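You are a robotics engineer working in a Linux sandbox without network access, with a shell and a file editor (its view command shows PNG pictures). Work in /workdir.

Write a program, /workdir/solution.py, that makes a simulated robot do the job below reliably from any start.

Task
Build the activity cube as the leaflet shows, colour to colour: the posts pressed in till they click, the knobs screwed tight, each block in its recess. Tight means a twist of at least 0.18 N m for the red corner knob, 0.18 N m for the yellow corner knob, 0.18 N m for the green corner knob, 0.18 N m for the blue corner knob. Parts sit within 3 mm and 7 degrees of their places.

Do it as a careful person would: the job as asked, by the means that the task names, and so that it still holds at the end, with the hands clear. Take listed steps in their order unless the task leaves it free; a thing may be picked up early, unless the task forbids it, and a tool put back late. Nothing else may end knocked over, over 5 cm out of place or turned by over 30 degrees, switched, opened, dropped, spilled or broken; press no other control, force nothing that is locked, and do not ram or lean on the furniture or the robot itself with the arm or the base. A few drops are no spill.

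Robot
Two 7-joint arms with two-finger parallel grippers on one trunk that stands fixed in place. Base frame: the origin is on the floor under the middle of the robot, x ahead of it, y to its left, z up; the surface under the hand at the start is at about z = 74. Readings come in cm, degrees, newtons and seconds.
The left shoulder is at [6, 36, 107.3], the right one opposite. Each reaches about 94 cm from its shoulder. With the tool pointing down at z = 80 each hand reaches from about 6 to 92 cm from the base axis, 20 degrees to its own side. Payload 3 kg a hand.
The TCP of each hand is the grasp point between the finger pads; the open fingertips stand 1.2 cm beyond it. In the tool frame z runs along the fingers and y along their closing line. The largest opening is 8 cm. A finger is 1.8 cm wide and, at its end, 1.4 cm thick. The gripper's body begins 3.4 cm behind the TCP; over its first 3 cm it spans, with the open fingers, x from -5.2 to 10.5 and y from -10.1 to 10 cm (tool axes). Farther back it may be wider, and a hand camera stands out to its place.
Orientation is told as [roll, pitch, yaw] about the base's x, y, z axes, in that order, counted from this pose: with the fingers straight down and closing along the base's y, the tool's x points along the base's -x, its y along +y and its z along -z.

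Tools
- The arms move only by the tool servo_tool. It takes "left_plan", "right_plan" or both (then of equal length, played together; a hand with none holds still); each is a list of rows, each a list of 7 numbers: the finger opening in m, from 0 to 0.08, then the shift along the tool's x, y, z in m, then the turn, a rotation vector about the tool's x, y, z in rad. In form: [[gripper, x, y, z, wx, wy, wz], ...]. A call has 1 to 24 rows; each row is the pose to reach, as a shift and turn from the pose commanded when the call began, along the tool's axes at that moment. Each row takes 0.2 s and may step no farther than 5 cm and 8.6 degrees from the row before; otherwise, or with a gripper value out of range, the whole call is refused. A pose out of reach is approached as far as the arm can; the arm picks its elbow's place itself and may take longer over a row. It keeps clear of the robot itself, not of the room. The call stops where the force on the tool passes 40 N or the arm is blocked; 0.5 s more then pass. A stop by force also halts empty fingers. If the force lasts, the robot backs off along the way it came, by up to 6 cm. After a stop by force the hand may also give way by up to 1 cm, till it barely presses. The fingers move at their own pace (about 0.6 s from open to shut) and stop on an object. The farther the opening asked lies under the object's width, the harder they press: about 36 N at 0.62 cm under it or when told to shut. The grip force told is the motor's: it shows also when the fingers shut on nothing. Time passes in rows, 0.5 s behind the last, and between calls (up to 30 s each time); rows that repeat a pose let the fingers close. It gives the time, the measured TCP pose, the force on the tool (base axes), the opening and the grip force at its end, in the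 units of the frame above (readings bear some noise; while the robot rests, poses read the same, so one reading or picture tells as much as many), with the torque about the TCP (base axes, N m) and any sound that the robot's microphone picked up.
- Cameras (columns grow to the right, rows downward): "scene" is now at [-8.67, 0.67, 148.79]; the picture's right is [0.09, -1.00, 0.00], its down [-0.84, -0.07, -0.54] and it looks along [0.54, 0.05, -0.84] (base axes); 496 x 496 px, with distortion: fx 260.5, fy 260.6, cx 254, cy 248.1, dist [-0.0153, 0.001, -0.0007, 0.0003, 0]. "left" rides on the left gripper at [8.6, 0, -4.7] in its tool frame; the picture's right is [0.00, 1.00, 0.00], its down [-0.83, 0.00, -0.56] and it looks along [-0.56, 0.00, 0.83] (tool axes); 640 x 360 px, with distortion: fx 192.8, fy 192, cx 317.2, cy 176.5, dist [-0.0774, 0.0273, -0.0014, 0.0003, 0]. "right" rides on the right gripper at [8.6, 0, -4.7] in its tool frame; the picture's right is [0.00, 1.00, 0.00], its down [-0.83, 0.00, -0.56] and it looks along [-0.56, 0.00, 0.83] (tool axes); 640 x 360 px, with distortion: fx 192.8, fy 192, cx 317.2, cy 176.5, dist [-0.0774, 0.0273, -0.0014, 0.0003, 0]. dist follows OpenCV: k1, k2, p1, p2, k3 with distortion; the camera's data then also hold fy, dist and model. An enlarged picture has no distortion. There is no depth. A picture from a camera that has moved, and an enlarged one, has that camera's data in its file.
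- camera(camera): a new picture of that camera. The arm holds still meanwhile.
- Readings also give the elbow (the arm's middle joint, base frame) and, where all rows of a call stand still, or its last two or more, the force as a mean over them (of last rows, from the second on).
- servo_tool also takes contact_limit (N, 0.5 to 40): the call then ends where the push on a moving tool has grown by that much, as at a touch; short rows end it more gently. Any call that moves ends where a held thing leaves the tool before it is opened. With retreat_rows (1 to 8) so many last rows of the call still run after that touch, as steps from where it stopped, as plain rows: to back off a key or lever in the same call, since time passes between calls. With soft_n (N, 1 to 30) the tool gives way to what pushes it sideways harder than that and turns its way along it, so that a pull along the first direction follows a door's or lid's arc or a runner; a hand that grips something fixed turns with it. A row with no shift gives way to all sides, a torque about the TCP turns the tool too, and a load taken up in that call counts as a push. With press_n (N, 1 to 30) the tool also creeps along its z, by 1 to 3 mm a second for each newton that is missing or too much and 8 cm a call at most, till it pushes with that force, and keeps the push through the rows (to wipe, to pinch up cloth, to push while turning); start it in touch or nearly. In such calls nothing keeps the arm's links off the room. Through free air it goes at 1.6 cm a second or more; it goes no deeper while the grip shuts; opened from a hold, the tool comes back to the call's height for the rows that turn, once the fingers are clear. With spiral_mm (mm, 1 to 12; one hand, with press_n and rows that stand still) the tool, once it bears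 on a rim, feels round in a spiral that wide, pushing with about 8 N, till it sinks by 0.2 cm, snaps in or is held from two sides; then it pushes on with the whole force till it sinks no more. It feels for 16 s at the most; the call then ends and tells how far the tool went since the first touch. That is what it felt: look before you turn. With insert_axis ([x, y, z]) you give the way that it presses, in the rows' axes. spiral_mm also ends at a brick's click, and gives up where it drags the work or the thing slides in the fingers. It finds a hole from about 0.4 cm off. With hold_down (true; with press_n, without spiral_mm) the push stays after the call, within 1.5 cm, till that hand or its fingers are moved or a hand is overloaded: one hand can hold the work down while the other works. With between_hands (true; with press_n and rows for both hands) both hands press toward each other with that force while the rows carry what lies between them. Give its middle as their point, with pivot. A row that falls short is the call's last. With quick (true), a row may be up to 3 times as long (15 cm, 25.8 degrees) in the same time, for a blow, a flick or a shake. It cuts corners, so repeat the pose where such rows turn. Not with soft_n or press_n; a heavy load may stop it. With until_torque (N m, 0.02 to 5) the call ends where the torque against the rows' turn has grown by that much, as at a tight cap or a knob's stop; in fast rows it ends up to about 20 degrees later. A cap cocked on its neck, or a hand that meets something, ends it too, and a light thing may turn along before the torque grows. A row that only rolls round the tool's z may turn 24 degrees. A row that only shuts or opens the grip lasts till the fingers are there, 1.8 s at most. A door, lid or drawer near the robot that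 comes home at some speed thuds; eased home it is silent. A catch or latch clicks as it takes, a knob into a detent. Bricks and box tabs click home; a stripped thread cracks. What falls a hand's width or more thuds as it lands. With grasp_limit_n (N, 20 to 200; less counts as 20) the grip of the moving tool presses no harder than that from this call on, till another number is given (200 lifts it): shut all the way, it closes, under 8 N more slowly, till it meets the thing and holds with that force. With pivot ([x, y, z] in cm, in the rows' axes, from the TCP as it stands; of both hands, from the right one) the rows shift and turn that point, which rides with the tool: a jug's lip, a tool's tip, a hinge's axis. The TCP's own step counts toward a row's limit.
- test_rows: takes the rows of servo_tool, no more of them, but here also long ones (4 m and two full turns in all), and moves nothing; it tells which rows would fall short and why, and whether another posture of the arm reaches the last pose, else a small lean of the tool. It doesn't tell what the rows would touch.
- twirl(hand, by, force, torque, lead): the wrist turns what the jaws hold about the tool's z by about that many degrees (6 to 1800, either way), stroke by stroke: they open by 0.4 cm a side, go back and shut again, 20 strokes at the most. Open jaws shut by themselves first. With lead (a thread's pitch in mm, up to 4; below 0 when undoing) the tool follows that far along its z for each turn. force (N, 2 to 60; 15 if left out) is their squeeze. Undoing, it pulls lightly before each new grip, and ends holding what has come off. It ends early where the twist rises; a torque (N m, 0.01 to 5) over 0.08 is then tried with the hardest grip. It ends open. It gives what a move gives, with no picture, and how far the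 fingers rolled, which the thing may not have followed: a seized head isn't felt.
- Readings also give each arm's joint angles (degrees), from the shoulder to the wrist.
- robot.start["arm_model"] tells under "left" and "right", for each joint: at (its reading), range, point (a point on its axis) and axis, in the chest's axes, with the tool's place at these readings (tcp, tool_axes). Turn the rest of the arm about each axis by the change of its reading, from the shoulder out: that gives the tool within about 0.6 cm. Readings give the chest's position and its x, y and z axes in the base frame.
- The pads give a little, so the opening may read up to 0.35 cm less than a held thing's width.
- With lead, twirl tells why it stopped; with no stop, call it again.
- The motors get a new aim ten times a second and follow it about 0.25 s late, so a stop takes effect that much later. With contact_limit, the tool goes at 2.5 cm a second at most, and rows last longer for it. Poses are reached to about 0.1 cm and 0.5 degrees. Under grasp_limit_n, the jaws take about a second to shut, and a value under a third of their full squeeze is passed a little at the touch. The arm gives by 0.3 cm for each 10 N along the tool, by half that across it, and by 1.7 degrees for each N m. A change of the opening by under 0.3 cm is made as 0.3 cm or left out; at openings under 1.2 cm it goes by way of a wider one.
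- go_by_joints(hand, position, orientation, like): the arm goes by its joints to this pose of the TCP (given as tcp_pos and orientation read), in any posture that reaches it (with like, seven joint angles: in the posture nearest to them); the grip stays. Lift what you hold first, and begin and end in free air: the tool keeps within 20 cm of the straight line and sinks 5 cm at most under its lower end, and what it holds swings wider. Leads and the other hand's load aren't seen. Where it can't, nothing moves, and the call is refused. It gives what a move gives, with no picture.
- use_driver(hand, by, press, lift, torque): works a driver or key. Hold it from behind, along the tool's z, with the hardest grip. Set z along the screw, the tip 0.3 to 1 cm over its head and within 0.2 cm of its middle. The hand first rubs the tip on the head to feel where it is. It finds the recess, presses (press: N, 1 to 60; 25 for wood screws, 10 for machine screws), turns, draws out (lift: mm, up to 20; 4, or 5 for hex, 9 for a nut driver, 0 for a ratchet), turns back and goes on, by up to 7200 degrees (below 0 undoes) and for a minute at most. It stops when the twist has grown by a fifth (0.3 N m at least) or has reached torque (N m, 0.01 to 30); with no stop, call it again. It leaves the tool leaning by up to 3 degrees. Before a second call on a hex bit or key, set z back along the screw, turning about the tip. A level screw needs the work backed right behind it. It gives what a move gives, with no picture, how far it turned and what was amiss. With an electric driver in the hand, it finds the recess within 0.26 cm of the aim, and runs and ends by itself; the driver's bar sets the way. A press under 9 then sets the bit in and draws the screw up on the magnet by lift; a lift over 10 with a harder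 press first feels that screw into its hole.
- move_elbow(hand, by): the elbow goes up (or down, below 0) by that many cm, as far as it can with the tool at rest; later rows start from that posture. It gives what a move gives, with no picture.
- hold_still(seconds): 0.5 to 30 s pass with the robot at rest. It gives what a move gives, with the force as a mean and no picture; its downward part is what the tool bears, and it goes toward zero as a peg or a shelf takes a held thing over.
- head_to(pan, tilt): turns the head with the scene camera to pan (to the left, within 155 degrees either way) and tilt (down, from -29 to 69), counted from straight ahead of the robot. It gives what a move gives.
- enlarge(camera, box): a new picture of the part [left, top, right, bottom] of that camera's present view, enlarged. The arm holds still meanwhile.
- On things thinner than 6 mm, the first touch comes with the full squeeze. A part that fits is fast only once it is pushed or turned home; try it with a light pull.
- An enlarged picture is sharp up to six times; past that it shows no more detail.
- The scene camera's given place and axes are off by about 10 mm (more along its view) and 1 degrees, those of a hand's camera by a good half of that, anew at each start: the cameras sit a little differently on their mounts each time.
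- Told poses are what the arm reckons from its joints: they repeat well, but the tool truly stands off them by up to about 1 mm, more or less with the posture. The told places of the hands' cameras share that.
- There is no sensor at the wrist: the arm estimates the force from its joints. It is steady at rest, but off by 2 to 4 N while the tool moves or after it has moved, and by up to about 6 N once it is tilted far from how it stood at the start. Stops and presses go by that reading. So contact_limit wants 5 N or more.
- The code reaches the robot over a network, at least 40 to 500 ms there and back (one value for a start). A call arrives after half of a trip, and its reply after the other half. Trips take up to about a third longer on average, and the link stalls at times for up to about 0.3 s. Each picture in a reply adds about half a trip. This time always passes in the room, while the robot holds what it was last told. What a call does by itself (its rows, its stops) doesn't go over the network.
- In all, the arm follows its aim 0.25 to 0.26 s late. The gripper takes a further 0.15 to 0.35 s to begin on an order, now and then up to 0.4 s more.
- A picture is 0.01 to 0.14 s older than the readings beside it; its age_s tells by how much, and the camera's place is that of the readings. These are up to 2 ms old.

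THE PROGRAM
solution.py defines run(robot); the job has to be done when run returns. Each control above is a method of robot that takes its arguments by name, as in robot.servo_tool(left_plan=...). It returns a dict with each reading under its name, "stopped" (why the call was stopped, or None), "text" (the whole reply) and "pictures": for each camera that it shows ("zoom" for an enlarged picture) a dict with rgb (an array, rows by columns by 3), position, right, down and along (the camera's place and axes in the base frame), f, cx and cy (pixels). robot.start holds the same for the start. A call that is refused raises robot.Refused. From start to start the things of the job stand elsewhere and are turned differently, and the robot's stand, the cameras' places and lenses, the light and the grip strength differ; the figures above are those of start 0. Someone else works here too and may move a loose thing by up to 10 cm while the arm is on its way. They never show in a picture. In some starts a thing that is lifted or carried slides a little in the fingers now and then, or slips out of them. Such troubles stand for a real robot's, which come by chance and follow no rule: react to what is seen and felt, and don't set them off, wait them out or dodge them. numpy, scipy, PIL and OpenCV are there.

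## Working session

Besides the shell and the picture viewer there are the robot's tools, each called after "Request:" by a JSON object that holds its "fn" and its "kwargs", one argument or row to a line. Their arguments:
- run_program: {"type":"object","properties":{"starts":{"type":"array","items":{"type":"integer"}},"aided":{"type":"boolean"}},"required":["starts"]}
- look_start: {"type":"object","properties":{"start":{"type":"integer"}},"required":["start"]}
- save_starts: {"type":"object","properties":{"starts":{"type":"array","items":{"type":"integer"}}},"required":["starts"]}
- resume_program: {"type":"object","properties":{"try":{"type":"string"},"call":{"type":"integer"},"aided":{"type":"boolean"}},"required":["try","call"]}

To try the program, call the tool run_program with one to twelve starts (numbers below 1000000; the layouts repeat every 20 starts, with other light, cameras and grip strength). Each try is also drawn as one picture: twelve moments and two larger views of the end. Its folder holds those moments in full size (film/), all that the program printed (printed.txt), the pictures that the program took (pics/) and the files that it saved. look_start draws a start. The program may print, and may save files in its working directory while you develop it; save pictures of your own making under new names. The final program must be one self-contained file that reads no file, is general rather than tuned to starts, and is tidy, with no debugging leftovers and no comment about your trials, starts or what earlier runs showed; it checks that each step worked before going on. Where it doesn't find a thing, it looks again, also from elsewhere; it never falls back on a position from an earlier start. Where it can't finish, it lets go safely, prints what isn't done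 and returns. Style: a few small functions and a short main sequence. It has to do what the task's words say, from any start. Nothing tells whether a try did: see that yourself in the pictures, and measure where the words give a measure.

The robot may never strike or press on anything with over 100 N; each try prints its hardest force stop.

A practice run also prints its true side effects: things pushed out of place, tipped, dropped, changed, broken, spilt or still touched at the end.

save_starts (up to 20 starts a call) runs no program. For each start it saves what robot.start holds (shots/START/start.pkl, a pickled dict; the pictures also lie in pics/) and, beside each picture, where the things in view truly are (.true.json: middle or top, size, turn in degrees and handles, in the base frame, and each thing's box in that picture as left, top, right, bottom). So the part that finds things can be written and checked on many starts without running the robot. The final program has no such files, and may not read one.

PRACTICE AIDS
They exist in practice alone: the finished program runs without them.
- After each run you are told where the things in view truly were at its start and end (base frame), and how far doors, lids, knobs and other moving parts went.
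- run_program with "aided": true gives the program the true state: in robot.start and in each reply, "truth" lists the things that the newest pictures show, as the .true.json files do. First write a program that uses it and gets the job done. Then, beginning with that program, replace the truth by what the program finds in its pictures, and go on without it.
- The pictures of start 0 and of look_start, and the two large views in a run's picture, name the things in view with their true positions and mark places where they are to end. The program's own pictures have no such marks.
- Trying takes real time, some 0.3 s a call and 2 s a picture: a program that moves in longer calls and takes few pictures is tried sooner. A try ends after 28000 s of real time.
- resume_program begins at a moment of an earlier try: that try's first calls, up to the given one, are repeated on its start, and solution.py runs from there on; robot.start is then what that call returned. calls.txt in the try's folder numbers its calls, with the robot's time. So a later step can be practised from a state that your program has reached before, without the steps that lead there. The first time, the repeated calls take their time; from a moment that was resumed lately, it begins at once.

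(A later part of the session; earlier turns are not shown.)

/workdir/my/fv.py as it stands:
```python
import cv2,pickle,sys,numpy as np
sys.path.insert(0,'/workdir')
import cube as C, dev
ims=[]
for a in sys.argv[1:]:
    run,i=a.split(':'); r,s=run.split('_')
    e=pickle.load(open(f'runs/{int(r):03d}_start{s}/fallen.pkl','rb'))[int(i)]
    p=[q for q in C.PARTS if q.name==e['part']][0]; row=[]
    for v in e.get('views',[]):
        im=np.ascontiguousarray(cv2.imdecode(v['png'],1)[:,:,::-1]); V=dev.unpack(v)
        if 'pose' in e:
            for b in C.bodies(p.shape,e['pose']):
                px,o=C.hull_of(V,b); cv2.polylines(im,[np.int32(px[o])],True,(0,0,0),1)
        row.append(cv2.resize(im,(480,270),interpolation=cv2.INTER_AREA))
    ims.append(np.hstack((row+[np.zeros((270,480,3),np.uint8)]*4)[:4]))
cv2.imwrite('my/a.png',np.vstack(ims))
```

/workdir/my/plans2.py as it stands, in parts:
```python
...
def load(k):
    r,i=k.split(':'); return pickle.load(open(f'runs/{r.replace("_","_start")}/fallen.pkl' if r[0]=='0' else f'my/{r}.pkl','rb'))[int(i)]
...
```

Request:
{"fn": "run_program", "kwargs": {
  "starts": [37,38,39,40,41,42,43,44,45,46,52,54]
}}

```text
start 37: the program ran to its end; ended at 882 s after 422 calls; force stops 0; side effects: none; picture: runs/060_start37/film.png
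truly, at the start (base frame, cm): cube base middle [62.5, 7.8, 75.0], turned -90.0 degrees; orange sun panel middle [64.6, -14.2, 78.6], turned -90.0 degrees; purple star panel middle [52.2, -14.2, 78.6], turned -90.0 degrees; teal raindrop panel middle [70.8, -14.2, 78.6], turned -90.0 degrees; pink heart panel middle [58.4, -14.2, 78.6], turned -90.0 degrees; cube lid middle [64.4, 34.9, 76.4], turned -90.0 degrees; red round block middle [50.5, 31.8, 75.9], turned -90.0 degrees; blue square block middle [50.4, 43.4, 75.9], turned -90.0 degrees; green triangle block middle [50.2, 38.1, 75.9], turned -60.0 degrees; yellow hexagon block middle [50.5, 26.0, 75.9], turned -90.0 degrees; red corner post middle [58.4, -24.7, 80.4], turned -90.0 degrees; red corner knob middle [64.6, -30.5, 75.4], turned -135.0 degrees; yellow corner post middle [70.8, -24.7, 80.4], turned -90.0 degrees; yellow corner knob middle [52.2, -30.5, 75.4], turned -135.0 degrees; green corner post middle [52.2, -24.7, 80.4], turned -90.0 degrees; green corner knob middle [70.8, -30.5, 75.4], turned -135.0 degrees
truly, at the end (base frame, cm): cube base middle [57.7, 7.8, 75.0], turned -90.0 degrees; orange sun panel middle [41.2, -49.5, 74.3], turned -79.0 degrees; purple star panel middle [57.7, 0.9, 80.2], turned -180.0 degrees; teal raindrop panel middle [64.5, 7.8, 80.2], turned -90.0 degrees; pink heart panel middle [57.6, 14.6, 80.2], turned -180.0 degrees; cube lid middle [64.4, 34.9, 76.4], turned -90.0 degrees; red round block middle [50.5, 31.8, 75.9], turned -90.0 degrees; blue square block middle [50.4, 43.4, 75.9], turned -90.0 degrees; green triangle block middle [50.2, 38.1, 75.9], turned -60.0 degrees; yellow hexagon block middle [50.5, 26.0, 75.9], turned -90.0 degrees; red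 corner post middle [50.8, 14.5, 80.9], turned -90.0 degrees; red corner knob middle [64.5, -30.5, 75.4], turned -135.0 degrees; yellow corner post middle [50.9, 0.9, 80.9], turned -90.0 degrees; yellow corner knob middle [52.1, -30.5, 75.4], turned -135.0 degrees; green corner post middle [64.5, 1.0, 80.9], turned -90.0 degrees; green corner knob middle [70.7, -30.5, 75.4], turned -135.0 degrees
orange panel -1
  #0 [-3.5 11.8 77.3] sl 1 0.8
   slide [-17.9  -4.8] 3.0
  #1 [-15.5   8.5  75.4] sl 11 0.9
   slide [-6. -0.] 0
  #2 [-20.2   8.4  74.4] sl 1 0.8
   slide [  0. -34.] 0
END orange panel it cannot be made out where it fell
cpu 97

start 38: the program ran to its end; ended at 978 s after 492 calls; force stops 0; side effects: none; picture: runs/060_start38/film.png
truly, at the start (base frame, cm): cube base middle [59.0, 4.2, 75.0], turned -90.0 degrees; orange sun panel middle [61.0, -17.8, 78.6], turned -90.0 degrees; purple star panel middle [48.6, -17.8, 78.6], turned -90.0 degrees; teal raindrop panel middle [67.2, -17.8, 78.6], turned -90.0 degrees; pink heart panel middle [54.8, -17.8, 78.6], turned -90.0 degrees; cube lid middle [61.5, 30.8, 76.4], turned -90.0 degrees; red round block middle [47.6, 27.9, 75.9], turned -90.0 degrees; blue square block middle [47.6, 39.5, 75.9], turned -90.0 degrees; green triangle block middle [47.3, 34.1, 75.9], turned -60.0 degrees; yellow hexagon block middle [47.6, 22.1, 75.9], turned -90.0 degrees; red corner post middle [54.8, -28.3, 80.4], turned -90.0 degrees; red corner knob middle [61.0, -34.1, 75.4], turned -135.0 degrees; yellow corner post middle [67.2, -28.3, 80.4], turned -90.0 degrees; yellow corner knob middle [48.6, -34.1, 75.4], turned -135.0 degrees; green corner post middle [48.6, -28.3, 80.4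], turned -90.0 degrees; green corner knob middle [67.2, -34.1, 75.4], turned -135.0 degrees
truly, at the end (base frame, cm): cube base middle [59.0, 4.2, 75.0], turned -90.0 degrees; orange sun panel middle [52.3, 4.1, 80.2], turned -90.0 degrees; purple star panel middle [59.0, -2.6, 80.2], turned -180.0 degrees; teal raindrop panel middle [65.9, 4.3, 80.2], turned -90.0 degrees; pink heart panel middle [59.0, 11.0, 80.2], turned -180.0 degrees; cube lid middle [61.5, 30.8, 76.4], turned -90.0 degrees; red round block middle [47.6, 27.9, 75.9], turned -90.0 degrees; blue square block middle [47.6, 39.5, 75.9], turned -90.0 degrees; green triangle block middle [47.3, 34.1, 75.9], turned -60.0 degrees; yellow hexagon block middle [47.6, 22.1, 75.9], turned -90.0 degrees; red corner post middle [52.2, 11.0, 80.9], turned -90.0 degrees; red corner knob middle [61.4, -34.0, 75.4], turned -136.0 degrees; yellow corner post middle [52.3, -2.6, 80.9], turned -90.0 degrees; yellow corner knob middle [49.0, -33.8, 75.4], turned -136.0 degrees; green corner post middle [65.9, -2.6, 80.9], turned -90.0 degrees; green corner knob middle [67.6, -34.1, 75.4], turned -136.0 degrees
teal panel -1
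  #0 [ 6.4  9.3 79.5] sl 62 0.7
   askew 0.0
  installed
orange panel 1
  #1 [ 7.6  9.4 77. ] sl 34 0.6
   askew 30.0
  installed
cpu 71

start 39: the program ran to its end; ended at 1096 s after 527 calls; force stops 0; side effects: none; picture: runs/060_start39/film.png
truly, at the start (base frame, cm): cube base middle [59.0, 4.3, 75.0], turned -90.0 degrees; orange sun panel middle [61.0, -17.8, 78.6], turned -90.0 degrees; purple star panel middle [48.6, -17.8, 78.6], turned -90.0 degrees; teal raindrop panel middle [67.2, -17.8, 78.6], turned -90.0 degrees; pink heart panel middle [54.8, -17.8, 78.6], turned -90.0 degrees; cube lid middle [61.5, 30.8, 76.4], turned -90.0 degrees; red round block middle [47.6, 27.9, 75.9], turned -90.0 degrees; blue square block middle [47.6, 39.5, 75.9], turned -90.0 degrees; green triangle block middle [47.3, 34.1, 75.9], turned -60.0 degrees; yellow hexagon block middle [47.6, 22.1, 75.9], turned -90.0 degrees; red corner post middle [54.8, -28.3, 80.4], turned -90.0 degrees; red corner knob middle [61.0, -34.1, 75.4], turned -135.0 degrees; yellow corner post middle [67.2, -28.3, 80.4], turned -90.0 degrees; yellow corner knob middle [48.6, -34.1, 75.4], turned -135.0 degrees; green corner post middle [48.6, -28.3, 80.4], turned -90.0 degrees; green corner knob middle [67.2, -34.1, 75.4], turned -135.0 degrees
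truly, at the end (base frame, cm): cube base middle [58.8, 4.4, 75.0], turned -90.0 degrees; orange sun panel middle [52.0, 4.3, 80.2], turned -90.0 degrees; purple star panel middle [58.8, -2.4, 80.2], turned -180.0 degrees; teal raindrop panel middle [65.7, 4.4, 80.2], turned -90.0 degrees; pink heart panel middle [58.7, 11.2, 80.2], turned -180.0 degrees; cube lid middle [61.5, 30.8, 76.4], turned -90.0 degrees; red round block middle [47.6, 27.9, 75.9], turned -90.0 degrees; blue square block middle [47.6, 39.5, 75.9], turned -90.0 degrees; green triangle block middle [47.3, 34.1, 75.9], turned -60.0 degrees; yellow hexagon block middle [47.6, 22.1, 75.9], turned -90.0 degrees; red corner post middle [52.0, 11.1, 80.9], turned -90.0 degrees; red corner knob middle [62.5, -34.9, 75.4], turned -141.0 degrees; yellow corner post middle [52.1, -2.5, 80.9], turned -90.0 degrees; yellow corner knob middle [50.2, -33.5, 75.4], turned -141.0 degrees; green corner post middle [65.7, -2.4, 80.9], turned -90.0 degrees; green corner knob middle [68.7, -35.5, 75.4], turned -141.0 degrees
purple panel 1
  #0 [-4.9  9.5 76.9] sl 34 0.8
   askew 43.0
  installed
orange panel -1
  #1 [ 1.3 10.  77.3] sl 0 0.8
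   slide [-22.5  -0. ] 3.0
  #2 [-11.5  10.2  75.5] sl 16 0.7
   slide [-9.5 -0. ] 0
  #3 [-19.7  10.6  74.3] sl 0 0.8
   slide [  0. -36.] 0
  #4 [-19.8 -25.2  74.3] sl 0 0.9
   askew 0.0
  installed
cpu 129

start 40: the program ran to its end; ended at 555 s after 342 calls; force stops 0; side effects: none; picture: runs/060_start40/film.png
truly, at the start (base frame, cm): cube base middle [44.6, 6.8, 75.0], turned -90.0 degrees; orange sun panel middle [46.9, -17.8, 78.6], turned -90.0 degrees; purple star panel middle [34.5, -17.8, 78.6], turned -90.0 degrees; teal raindrop panel middle [53.1, -17.8, 78.6], turned -90.0 degrees; pink heart panel middle [40.7, -17.8, 78.6], turned -90.0 degrees; cube lid middle [47.2, 33.3, 76.4], turned -92.0 degrees; red round block middle [33.2, 30.8, 75.9], turned -92.0 degrees; blue square block middle [33.5, 42.4, 75.9], turned -92.0 degrees; green triangle block middle [33.1, 37.1, 75.9], turned -62.0 degrees; yellow hexagon block middle [33.0, 25.0, 75.9], turned -92.0 degrees; red corner post middle [40.7, -28.3, 80.4], turned -90.0 degrees; red corner knob middle [46.9, -34.1, 75.4], turned -135.0 degrees; yellow corner post middle [53.1, -28.3, 80.4], turned -90.0 degrees; yellow corner knob middle [34.5, -34.1, 75.4], turned -135.0 degrees; green corner post middle [34.5, -28.3, 80.4], turned -90.0 degrees; green corner knob middle [53.1, -34.1, 75.4], turned -135.0 degrees
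truly, at the end (base frame, cm): cube base middle [44.6, 6.9, 75.0], turned -90.0 degrees; orange sun panel middle [30.0, -20.5, 75.9], turned -90.0 degrees; purple star panel middle [44.5, 0.2, 80.2], turned 180.0 degrees; teal raindrop panel middle [51.4, 6.8, 80.2], turned -90.0 degrees; pink heart panel middle [44.7, 13.8, 80.2], turned 180.0 degrees; cube lid middle [47.2, 33.3, 76.4], turned -92.0 degrees; red round block middle [33.2, 30.8, 75.9], turned -92.0 degrees; blue square block middle [33.5, 42.4, 75.9], turned -92.0 degrees; green triangle block middle [33.1, 37.1, 75.9], turned -62.0 degrees; yellow hexagon block middle [33.0, 25.0, 75.9], turned -92.0 degrees; red corner post middle [37.8, 13.8, 80.9], turned -90.0 degrees; red corner knob middle [46.9, -34.1, 75.4], turned -135.0 degrees; yellow corner post middle [37.7, 0.2, 80.9], turned -91.0 degrees; yellow corner knob middle [34.5, -34.0, 75.4], turned -135.0 degrees; green corner post middle [51.3, 0.0, 80.9], turned -90.0 degrees; green corner knob middle [53.1, -34.1, 75.4], turned -135.0 degrees
orange panel -1
  #0 [-2.3 10.9 77.2] sl 1 0.8
   slide [-17.9  -4.8] 3.0
548 purple panel Setback: the place is out of reach
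END orange panel it is not to be seen
cpu 33

start 41: the program ran to its end; ended at 1518 s after 631 calls; force stops 0; side effects: none; picture: runs/060_start41/film.png
truly, at the start (base frame, cm): cube base middle [55.0, 2.1, 75.0], turned -86.0 degrees; orange sun panel middle [56.8, -20.9, 78.6], turned -90.0 degrees; purple star panel middle [44.4, -20.9, 78.6], turned -90.0 degrees; teal raindrop panel middle [63.0, -20.9, 78.6], turned -90.0 degrees; pink heart panel middle [50.6, -20.9, 78.6], turned -90.0 degrees; cube lid middle [57.9, 29.0, 76.4], turned -90.0 degrees; red round block middle [44.0, 26.2, 75.9], turned -90.0 degrees; blue square block middle [44.0, 37.8, 75.9], turned -90.0 degrees; green triangle block middle [43.7, 32.5, 75.9], turned -60.0 degrees; yellow hexagon block middle [43.9, 20.4, 75.9], turned -90.0 degrees; red corner post middle [50.6, -31.4, 80.4], turned -90.0 degrees; red corner knob middle [56.8, -37.2, 75.4], turned -135.0 degrees; yellow corner post middle [63.0, -31.4, 80.4], turned -90.0 degrees; yellow corner knob middle [44.4, -37.2, 75.4], turned -135.0 degrees; green corner post middle [44.4, -31.4, 80.4], turned -90.0 degrees; green corner knob middle [63.0, -37.2, 75.4], turned -135.0 degrees
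truly, at the end (base frame, cm): 
purple panel 1
  #0 [-4.3  9.7 77.3] sl 0 0.7
   slide [-16.4  -4.4] 0
  #1 [-14.4   7.3  75.8] sl 21 0.8
   slide [-6. -0.] 0
  #2 [-19.6   7.2  74.4] sl 0 0.7
   slide [  0. -33.] 0
  #3 [-19.6 -25.4  74.3] sl 0 0.7
   askew 0.0
  installed
orange panel -1
  #4 [-3.5 11.  77.3] sl 0 0.7
   slide [-16.9  -4.5] 3.0
  #5 [-15.7   7.7  75.4] sl 10 0.8
   slide [-5. -0.] 0
  #6 [-19.4   7.9  74.9] sl 8 0.7
   slide [-1.3 -0.7] 0
  #7 [-20.4   7.2  74.3] sl 0 0.7
   slide [  0. -33.] 0
  #8 [-20.5 -25.8  74.3] sl 0 0.8
   askew 15.0
  installed
cpu 188

start 42: the program ran to its end; ended at 1372 s after 665 calls; force stops 1, the hardest at 41 N; side effects: none; picture: runs/060_start42/film.png
truly, at the start (base frame, cm): cube base middle [55.4, 7.8, 75.0], turned -90.0 degrees; orange sun panel middle [57.5, -14.2, 78.6], turned -90.0 degrees; purple star panel middle [45.1, -14.2, 78.6], turned -90.0 degrees; teal raindrop panel middle [63.7, -14.2, 78.6], turned -90.0 degrees; pink heart panel middle [51.3, -14.2, 78.6], turned -90.0 degrees; cube lid middle [58.0, 34.3, 76.4], turned -90.0 degrees; red round block middle [44.1, 31.4, 75.9], turned -90.0 degrees; blue square block middle [44.1, 43.0, 75.9], turned -90.0 degrees; green triangle block middle [43.8, 37.7, 75.9], turned -60.0 degrees; yellow hexagon block middle [44.1, 25.6, 75.9], turned -90.0 degrees; red corner post middle [51.3, -24.7, 80.4], turned -90.0 degrees; red corner knob middle [57.5, -30.5, 75.4], turned -135.0 degrees; yellow corner post middle [63.7, -24.7, 80.4], turned -90.0 degrees; yellow corner knob middle [45.1, -30.5, 75.4], turned -135.0 degrees; green corner post middle [45.1, -24.7, 80.4], turned -90.0 degrees; green corner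 knob middle [63.7, -30.5, 75.4], turned -135.0 degrees
truly, at the end (base frame, cm): 
purple panel 1
  #0 [-4.9  9.9 77.3] sl 0 0.6
   slide [-15.9  -4.3] 0
  #1 [-14.    8.   75.8] sl 22 0.7
   slide [-6. -0.] 0
  #2 [-18.9   8.2  74.3] sl 0 0.8
   slide [  0. -34.] 0
  #3 [-19.  -25.5  74.3] sl 0 0.7
   askew 0.0
787 purple panel Setback: it slipped out of the fingers
  installed
orange panel -1
  #4 [-2.1 10.9 77.3] sl 0 0.7
   slide [-18.4  -4.9] 3.0
  #5 [-13.9   7.7  75.9] sl 23 0.6
   slide [-6. -0.] 0
  #6 [-18.9   7.6  74.3] sl 0 0.7
   slide [  0.  -33.5] 0
  #7 [-18.9 -20.8  74.3] sl 0 0.7
   slide [ 0. -5.] 0
  #8 [-19.  -25.8  74.2] sl 0 0.7
   askew 0.0
  installed
cpu 188

start 43: the program ran to its end; ended at 934 s after 486 calls; force stops 0; side effects: none; picture: runs/060_start43/film.png
truly, at the start (base frame, cm): cube base middle [62.2, 3.9, 75.0], turned -91.0 degrees; orange sun panel middle [64.6, -21.3, 78.6], turned -90.0 degrees; purple star panel middle [52.2, -21.3, 78.6], turned -90.0 degrees; teal raindrop panel middle [70.8, -21.3, 78.6], turned -90.0 degrees; pink heart panel middle [58.4, -21.3, 78.6], turned -90.0 degrees; cube lid middle [64.8, 30.1, 76.4], turned -90.0 degrees; red round block middle [50.8, 27.3, 75.9], turned -90.0 degrees; blue square block middle [50.9, 38.9, 75.9], turned -90.0 degrees; green triangle block middle [50.6, 33.5, 75.9], turned -60.0 degrees; yellow hexagon block middle [50.8, 21.5, 75.9], turned -90.0 degrees; red corner post middle [58.4, -31.8, 80.4], turned -90.0 degrees; red corner knob middle [64.6, -37.6, 75.4], turned -135.0 degrees; yellow corner post middle [70.8, -31.8, 80.4], turned -90.0 degrees; yellow corner knob middle [52.2, -37.6, 75.4], turned -135.0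 degrees; green corner post middle [52.2, -31.8, 80.4], turned -90.0 degrees; green corner knob middle [70.8, -37.6, 75.4], turned -135.0 degrees
truly, at the end (base frame, cm): cube base middle [60.9, 3.9, 75.0], turned -91.0 degrees; orange sun panel middle [54.1, 4.1, 80.2], turned -91.0 degrees; purple star panel middle [60.7, -2.9, 80.2], turned 179.0 degrees; teal raindrop panel middle [67.7, 3.7, 80.2], turned -91.0 degrees; pink heart panel middle [61.0, 10.7, 80.2], turned 179.0 degrees; cube lid middle [64.8, 30.1, 76.4], turned -90.0 degrees; red round block middle [50.8, 27.3, 75.9], turned -90.0 degrees; blue square block middle [50.9, 38.9, 75.9], turned -90.0 degrees; green triangle block middle [50.6, 33.5, 75.9], turned -60.0 degrees; yellow hexagon block middle [50.8, 21.5, 75.9], turned -90.0 degrees; red corner post middle [54.3, 10.8, 80.9], turned -91.0 degrees; red corner knob middle [64.5, -37.6, 75.4], turned -135.0 degrees; yellow corner post middle [54.0, -2.8, 80.9], turned -91.0 degrees; yellow corner knob middle [52.1, -37.6, 75.4], turned -135.0 degrees; green corner post middle [67.6, -3.1, 80.9], turned -91.0 degrees; green corner knob middle [70.7, -37.6, 75.4], turned -135.0 degrees
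teal panel -1
  installed
orange panel 1
  #0 [ 7.5  9.  76.9] sl 34 0.8
   askew 30.0
  #1 [ -8.1 -18.5  74.3] sl 0 0.8
   slide [ 0. -7.] 0
  #2 [ -8.  -25.4  74.3] sl 0 0.8
   askew 0.0
878 orange panel Setback: it slipped out of the fingers
  installed
cpu 79

start 44: the program ran to its end; ended at 514 s after 344 calls; force stops 0; side effects: none; picture: runs/060_start44/film.png
truly, at the start (base frame, cm): cube base middle [59.0, -2.8, 75.0], turned -90.0 degrees; orange sun panel middle [60.2, -24.5, 78.6], turned -90.0 degrees; purple star panel middle [47.8, -24.6, 78.6], turned -90.0 degrees; teal raindrop panel middle [66.4, -24.5, 78.6], turned -90.0 degrees; pink heart panel middle [54.0, -24.6, 78.6], turned -90.0 degrees; cube lid middle [61.5, 26.3, 76.4], turned -94.0 degrees; red round block middle [47.4, 24.3, 75.9], turned -94.0 degrees; blue square block middle [48.2, 35.9, 75.9], turned -94.0 degrees; green triangle block middle [47.6, 30.6, 75.9], turned -64.0 degrees; yellow hexagon block middle [47.0, 18.5, 75.9], turned -94.0 degrees; red corner post middle [54.1, -35.1, 80.4], turned -90.0 degrees; red corner knob middle [60.3, -40.8, 75.4], turned -135.0 degrees; yellow corner post middle [66.5, -35.0, 80.4], turned -90.0 degrees; yellow corner knob middle [47.9, -40.9, 75.4], turned -135.0 degrees; green corner post middle [47.9, -35.1, 80.4], turned -90.0 degrees; green corner knob middle [66.5, -40.8, 75.4], turned -135.0 degrees
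truly, at the end (base frame, cm): cube base middle [58.9, -2.8, 75.0], turned -90.0 degrees; orange sun panel middle [52.1, -2.8, 80.2], turned -90.0 degrees; purple star panel middle [58.9, -9.6, 80.2], turned 180.0 degrees; teal raindrop panel middle [65.7, -2.9, 80.2], turned -90.0 degrees; pink heart panel middle [58.9, 4.0, 80.2], turned -180.0 degrees; cube lid middle [61.5, 26.3, 76.4], turned -94.0 degrees; red round block middle [47.4, 24.3, 75.9], turned -94.0 degrees; blue square block middle [48.2, 35.9, 75.9], turned -94.0 degrees; green triangle block middle [47.6, 30.6, 75.9], turned -64.0 degrees; yellow hexagon block middle [47.0, 18.5, 75.9], turned -94.0 degrees; red corner post middle [52.1, 4.0, 80.9], turned -90.0 degrees; red corner knob middle [60.3, -40.8, 75.4], turned -135.0 degrees; yellow corner post middle [52.1, -9.6, 80.9], turned -90.0 degrees; yellow corner knob middle [47.9, -40.9, 75.4], turned -135.0 degrees; green corner post middle [65.7, -9.6, 80.9], turned -90.0 degrees; green corner knob middle [66.5, -40.8, 75.4], turned -135.0 degrees
orange panel -1
  installed
cpu 18

start 45: the program ran to its end; ended at 1029 s after 578 calls; force stops 0; side effects: none; picture: runs/060_start45/film.png
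truly, at the start (base frame, cm): cube base middle [59.0, 11.3, 75.0], turned -90.0 degrees; orange sun panel middle [60.8, -10.5, 78.6], turned -90.0 degrees; purple star panel middle [48.4, -10.4, 78.6], turned -90.0 degrees; teal raindrop panel middle [67.0, -10.5, 78.6], turned -90.0 degrees; pink heart panel middle [54.6, -10.5, 78.6], turned -90.0 degrees; cube lid middle [61.5, 37.8, 76.4], turned -90.0 degrees; red round block middle [47.6, 34.9, 75.9], turned -90.0 degrees; blue square block middle [47.6, 46.5, 75.9], turned -90.0 degrees; green triangle block middle [47.3, 41.2, 75.9], turned -60.0 degrees; yellow hexagon block middle [47.6, 29.1, 75.9], turned -90.0 degrees; red corner post middle [54.5, -21.0, 80.4], turned -90.0 degrees; red corner knob middle [60.7, -26.8, 75.4], turned -135.0 degrees; yellow corner post middle [66.9, -21.0, 80.4], turned -90.0 degrees; yellow corner knob middle [48.3, -26.7, 75.4], turned -135.0 degrees; green corner post middle [48.3, -20.9, 80.4], turned -90.0 degrees; green corner knob middle [66.9, -26.8, 75.4], turned -135.0 degrees
truly, at the end (base frame, cm): cube base middle [54.5, 11.3, 75.0], turned -90.0 degrees; orange sun panel middle [47.8, 11.4, 80.2], turned 90.0 degrees; purple star panel middle [54.4, 4.5, 80.2], turned 180.0 degrees; teal raindrop panel middle [61.4, 11.3, 80.2], turned -90.0 degrees; pink heart panel middle [54.5, 18.1, 80.2], turned 180.0 degrees; cube lid middle [61.5, 37.8, 76.4], turned -90.0 degrees; red round block middle [47.6, 34.9, 75.9], turned -90.0 degrees; blue square block middle [47.6, 46.5, 75.9], turned -90.0 degrees; green triangle block middle [47.3, 41.2, 75.9], turned -60.0 degrees; yellow hexagon block middle [47.6, 29.1, 75.9], turned -90.0 degrees; red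 corner post middle [47.7, 18.1, 80.9], turned -90.0 degrees; red corner knob middle [60.7, -26.8, 75.4], turned -135.0 degrees; yellow corner post middle [47.7, 4.5, 80.9], turned -90.0 degrees; yellow corner knob middle [48.3, -26.7, 75.4], turned -135.0 degrees; green corner post middle [61.3, 4.5, 80.9], turned -90.0 degrees; green corner knob middle [66.9, -27.1, 75.4], turned -140.0 degrees
teal panel -1
  installed
orange panel 1
  #0 [ 8.  10.  77.3] sl 0 0.8
   slide [ 13.3 -22.9] 3.0
  #1 [19.2 -7.  74.3] sl 0 0.7
   slide [  0. -19.] 0
  #2 [ 19.3 -26.   74.3] sl 0 0.8
   askew 0.0
  #3 [ -4.  -19.2  80. ] sl 90 0.7
   askew 0.0
  installed
cpu 114

start 46: the program ran to its end; ended at 1424 s after 678 calls; force stops 0; side effects: none; picture: runs/060_start46/film.png
truly, at the start (base frame, cm): cube base middle [59.5, 0.6, 75.0], turned -84.0 degrees; orange sun panel middle [61.0, -24.8, 78.6], turned -90.0 degrees; purple star panel middle [48.6, -24.8, 78.6], turned -90.0 degrees; teal raindrop panel middle [67.2, -24.8, 78.6], turned -90.0 degrees; pink heart panel middle [54.8, -24.8, 78.6], turned -90.0 degrees; cube lid middle [61.5, 27.5, 76.4], turned -89.0 degrees; red round block middle [47.6, 24.3, 75.9], turned -89.0 degrees; blue square block middle [47.4, 35.9, 75.9], turned -89.0 degrees; green triangle block middle [47.2, 30.5, 75.9], turned -59.0 degrees; yellow hexagon block middle [47.7, 18.5, 75.9], turned -89.0 degrees; red corner post middle [54.8, -35.3, 80.4], turned -90.0 degrees; red corner knob middle [61.0, -41.1, 75.4], turned -135.0 degrees; yellow corner post middle [67.2, -35.3, 80.4], turned -90.0 degrees; yellow corner knob middle [48.6, -41.1, 75.4], turned -135.0 degrees; green corner post middle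 [48.6, -35.3, 80.4], turned -90.0 degrees; green corner knob middle [67.2, -41.1, 75.4], turned -135.0 degrees
truly, at the end (base frame, cm): cube base middle [59.6, 0.7, 75.0], turned -84.0 degrees; orange sun panel middle [38.8, -60.8, 74.3], turned -87.0 degrees; purple star panel middle [60.3, -6.1, 80.2], turned -174.0 degrees; teal raindrop panel middle [66.4, 1.4, 80.2], turned 96.0 degrees; pink heart panel middle [58.8, 7.4, 80.2], turned -174.0 degrees; cube lid middle [61.5, 27.5, 76.4], turned -89.0 degrees; red round block middle [47.6, 24.3, 75.9], turned -89.0 degrees; blue square block middle [47.4, 35.9, 75.9], turned -89.0 degrees; green triangle block middle [47.2, 30.5, 75.9], turned -59.0 degrees; yellow hexagon block middle [47.7, 18.5, 75.9], turned -89.0 degrees; red corner post middle [52.2, 6.7, 80.9], turned -84.0 degrees; red corner knob middle [61.0, -41.1, 75.4], turned -135.0 degrees; yellow corner post middle [53.5, -6.8, 80.9], turned -84.0 degrees; yellow corner knob middle [48.6, -41.1, 75.4], turned -135.0 degrees; green corner post middle [67.1, -5.4, 80.9], turned -84.0 degrees; green corner knob middle [67.2, -41.1, 75.4], turned -135.0 degrees
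teal panel 1
  #0 [12.6 10.6 76.3] sl 23 0.8
   slide [  7.8 -13.4] 0
  #1 [16.4  1.  75.3] sl 10 0.6
   slide [ 5.  -8.7] 0
  #2 [21.5 -6.1 74.3] sl 0 0.7
   slide [ -5.3 -19.8] 0
  #3 [ 16.2 -25.9  74.4] sl 0 0.7
   askew 10.0
  #4 [ -3.3 -17.8  80. ] sl 90 0.9
   askew 0.0
  installed
orange panel -1
  #5 [-2.6  9.9 77.3] sl 0 0.8
   slide [-18.4  -4.9] 3.0
  #6 [-14.2   6.8  75.8] sl 21 0.7
   slide [-5.8 -1.6] 0
  #7 [-19.3   5.7  74.3] sl 0 0.7
   slide [  0.  -31.5] 0
END orange panel it cannot be made out where it fell
cpu 185

start 52: the program ran to its end; ended at 682 s after 367 calls; force stops 0; side effects: none; picture: runs/060_start52/film.png
truly, at the start (base frame, cm): cube base middle [51.9, -2.8, 75.0], turned -90.0 degrees; orange sun panel middle [53.9, -24.8, 78.6], turned -90.0 degrees; purple star panel middle [41.5, -24.8, 78.6], turned -90.0 degrees; teal raindrop panel middle [60.1, -24.8, 78.6], turned -90.0 degrees; pink heart panel middle [47.7, -24.8, 78.6], turned -90.0 degrees; cube lid middle [54.4, 23.7, 76.4], turned -90.0 degrees; red round block middle [40.5, 20.8, 75.9], turned -90.0 degrees; blue square block middle [40.5, 32.4, 75.9], turned -90.0 degrees; green triangle block middle [40.3, 27.0, 75.9], turned -60.0 degrees; yellow hexagon block middle [40.5, 15.0, 75.9], turned -90.0 degrees; red corner post middle [47.7, -35.3, 80.4], turned -90.0 degrees; red corner knob middle [53.9, -41.1, 75.4], turned -135.0 degrees; yellow corner post middle [60.1, -35.3, 80.4], turned -90.0 degrees; yellow corner knob middle [41.5, -41.1, 75.4], turned -135.0 degrees; green corner post middle [41.5, -35.3, 80.4], turned -90.0 degrees; green corner knob middle [60.1, -41.1, 75.4], turned -135.0 degrees
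truly, at the end (base frame, cm): cube base middle [51.9, -2.9, 75.0], turned -90.0 degrees; orange sun panel middle [45.1, -3.0, 80.2], turned -90.0 degrees; purple star panel middle [52.0, -9.6, 80.2], turned -180.0 degrees; teal raindrop panel middle [58.7, -2.8, 80.2], turned -90.0 degrees; pink heart panel middle [51.9, 4.0, 80.2], turned -180.0 degrees; cube lid middle [54.4, 23.7, 76.4], turned -90.0 degrees; red round block middle [40.5, 20.8, 75.9], turned -90.0 degrees; blue square block middle [40.5, 32.4, 75.9], turned -90.0 degrees; green triangle block middle [40.3, 27.0, 75.9], turned -60.0 degrees; yellow hexagon block middle [40.5, 15.0, 75.9], turned -90.0 degrees; red corner post middle [45.1, 3.9, 80.9], turned -90.0 degrees; red corner knob middle [53.9, -41.1, 75.4], turned -135.0 degrees; yellow corner post middle [45.2, -9.7, 80.9], turned -90.0 degrees; yellow corner knob middle [41.5, -41.2, 75.4], turned -135.0 degrees; green corner post middle [58.8, -9.6, 80.9], turned -90.0 degrees; green corner knob middle [60.1, -41.1, 75.4], turned -135.0 degrees
orange panel 1
624 orange panel Setback: it slipped out of the fingers
  installed
cpu 21

start 54: the program ran to its end; ended at 1467 s after 703 calls; force stops 0; side effects: none; picture: runs/060_start54/film.png
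truly, at the start (base frame, cm): cube base middle [59.0, 4.3, 75.0], turned -90.0 degrees; orange sun panel middle [61.0, -17.8, 78.6], turned -90.0 degrees; purple star panel middle [48.6, -17.8, 78.6], turned -90.0 degrees; teal raindrop panel middle [67.2, -17.8, 78.6], turned -90.0 degrees; pink heart panel middle [54.8, -17.8, 78.6], turned -90.0 degrees; cube lid middle [61.5, 30.8, 76.4], turned -90.0 degrees; red round block middle [47.6, 27.9, 75.9], turned -90.0 degrees; blue square block middle [47.6, 39.5, 75.9], turned -90.0 degrees; green triangle block middle [47.3, 34.1, 75.9], turned -60.0 degrees; yellow hexagon block middle [47.6, 22.1, 75.9], turned -90.0 degrees; red corner post middle [54.8, -28.3, 80.4], turned -90.0 degrees; red corner knob middle [61.0, -34.1, 75.4], turned -135.0 degrees; yellow corner post middle [67.2, -28.3, 80.4], turned -90.0 degrees; yellow corner knob middle [48.6, -34.1, 75.4], turned -135.0 degrees; green corner post middle [48.6, -28.3, 80.4], turned -90.0 degrees; green corner knob middle [67.2, -34.1, 75.4], turned -135.0 degrees
truly, at the end (base frame, cm): 
teal panel 1
  #0 [13.   9.5 76.3] sl 20 0.8
   slide [  0. -27.] 0
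  #1 [15.3 -9.8 75.4] sl 13 0.7
   slide [ 0.  -6.5] 0
  #2 [ 15.4 -15.2  74.3] sl 0 0.6
   slide [-18.2 -10.5] 0
  #3 [ -2.6 -25.8  74.3] sl 0 0.6
   askew 18.0
  installed
orange panel -1
  #4 [-3.4  9.8 77.3] sl 0 0.8
   slide [-17.9  -4.8] 3.0
  #5 [-15.5   6.7  75.4] sl 10 0.7
   slide [-6.1 -3.5] 0
  #6 [-19.8   4.2  74.8] sl 8 0.8
   slide [-1.8 -1.8] 0
  #7 [-21.3   2.9  74.2] sl 0 0.9
   slide [  0.  -28.5] 0
  #8 [-21.2 -25.4  74.2] sl 0 0.8
   askew 0.0
  installed
cpu 229
```

```bash
cd /workdir
python - <<'E'
import pickle,numpy as np
np.set_printoptions(suppress=True,precision=1,linewidth=200)
for r in (37,46):
    o=pickle.load(open(f'runs/060_start{r}/fallen.pkl','rb')); e=o[-1]
    print(r,len(o)-1,e['landing'],e.get('share'),e.get('pose'),len(e['views']),e['home'],[(c) for c,b in e['known'] if c][-30:])
E
python my/fv.py 60_37:3 60_46:8; grep -v "  fit" runs/060_start40/log.txt | tail -22 | cut -c1-220
```

```text
37 3 [ 37.1 -51.2  74.4] 0.08473141953917829 [[  0.5  -0.9   0.1  45.3]
 [ -0.5  -0.4  -0.8 -50.9]
 [  0.7   0.3  -0.6  81.8]
 [  0.    0.    0.    1. ]] 5 [62.7  7.8] ['green', 'green', 'green', 'yellow', 'yellow', 'yellow', 'yellow', 'yellow', 'yellow', 'red', 'red', 'red', 'red', 'red', 'red', 'pink', 'pink', 'wood', 'wood', 'wood', 'teal', 'teal', 'wood', 'wood', 'wood', 'purple', 'purple', 'wood', 'wood', 'wood']
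46 8 [ 34.5 -61.2  74.4] 0.0758618012882092 [[  0.1  -0.3   1.   39.2]
 [ -0.4  -0.9  -0.2 -63.5]
 [  0.9  -0.3  -0.2  78.9]
 [  0.    0.    0.    1. ]] 5 [59.4  0.6] ['green', 'green', 'green', 'yellow', 'yellow', 'yellow', 'yellow', 'yellow', 'yellow', 'red', 'red', 'red', 'red', 'red', 'red', 'pink', 'pink', 'wood', 'wood', 'wood', 'teal', 'teal', 'wood', 'wood', 'wood', 'purple', 'purple', 'wood', 'wood', 'wood']
 513   r servo  [46.69, -13.93, 103.06] [0.1, 0.2, -93.8] F [-2.9, -0.5, -2.4] w 7.94  
 518   r servo  [48.02, -28.04, 102.96] [0.4, 0.2, 49.9] F [-2.9, -0.3, -0.5] w 7.94  
 520   r servo  [34.4, -50.95, 102.94] [-0.3, 0.2, 89.8] F [-3.6, -0.4, -1.8] w 7.94  
 520 =  edge [ 19.98 -34.99  74.  ] [-24.5 -42. ]
 520 =  edge [ 40.48 -55.59  74.  ] [ -4.  -62.6]
 523   r servo  [48.0, -27.97, 103.11] [0.2, 0.0, 50.3] F [-3.3, 0.4, -2.3] w 7.94  
 523 =  planned 25 False 0 0
 523 =  slide [-17.87  -4.79  -0.  ] hand [ 42.61 -17.05  77.52] [-0.04 -0.01 -1.  ] 90 call 329
 527   r servo  [42.59, -17.07, 103.07] [2.0, 0.9, 90.2] F [-2.2, -0.6, -1.0] w 2.97  
 537 . r servo {'contact_limit': 15} [42.53, -16.92, 79.72] [2.6, 0.3, 90.0] F [-3.8, 0.7, 0.9] w 2.97  
 538 . r servo {'contact_limit': 15} [42.62, -17.01, 79.71] [2.5, 0.8, 89.4] F [-3.1, 0.3, -0.2] w 2.97  
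 539   r servo  [42.61, -17.01, 79.71] [2.5, 0.8, 89.4] F [-3.0, 0.3, -0.2] w 2.97  
 542 . r servo {'contact_limit': 8} [42.65, -17.09, 78.8] [2.6, 0.8, 89.4] F [-3.3, 0.8, 0.7] w 2.97 stopped in row 10 (right hand): TOUCH 
 547 . r servo {'press_n': 6} [24.7, -21.96, 77.44] [2.5, 0.8, 89.4] F [-2.3, -1.2, -1.4] w 2.97  
 548   r servo  [24.66, -21.91, 77.52] [3.1, 1.3, 90.0] F [-2.7, -1.8, -3.0] w 2.97  
 548 !! Setback: the place is out of reach
 550   r servo  [24.69, -21.89, 77.53] [3.1, 1.3, 89.5] F [-2.1, -0.1, 0.1] w 4.38  
 551   r servo  [24.72, -21.93, 77.8] [3.1, 1.3, 89.5] F [-1.9, 0.5, -0.9] w 7.98  
 552   r servo  [24.72, -21.93, 77.8] [3.1, 1.3, 89.5] F [-1.9, 0.5, -0.9] w 7.98  
 553   r servo  [24.72, -21.93, 77.8] [3.1, 1.3, 89.5] F [-1.9, 0.6, -0.9] w 7.98  
 553   r servo  [24.72, -21.93, 77.8] [3.1, 1.3, 89.5] F [-2.0, 0.5, -0.9] w 7.98  
 554   r servo  [24.72, -21.93, 77.8] [3.1, 1.3, 89.5] F [-1.9, 0.6, -0.9] w 7.98  
```

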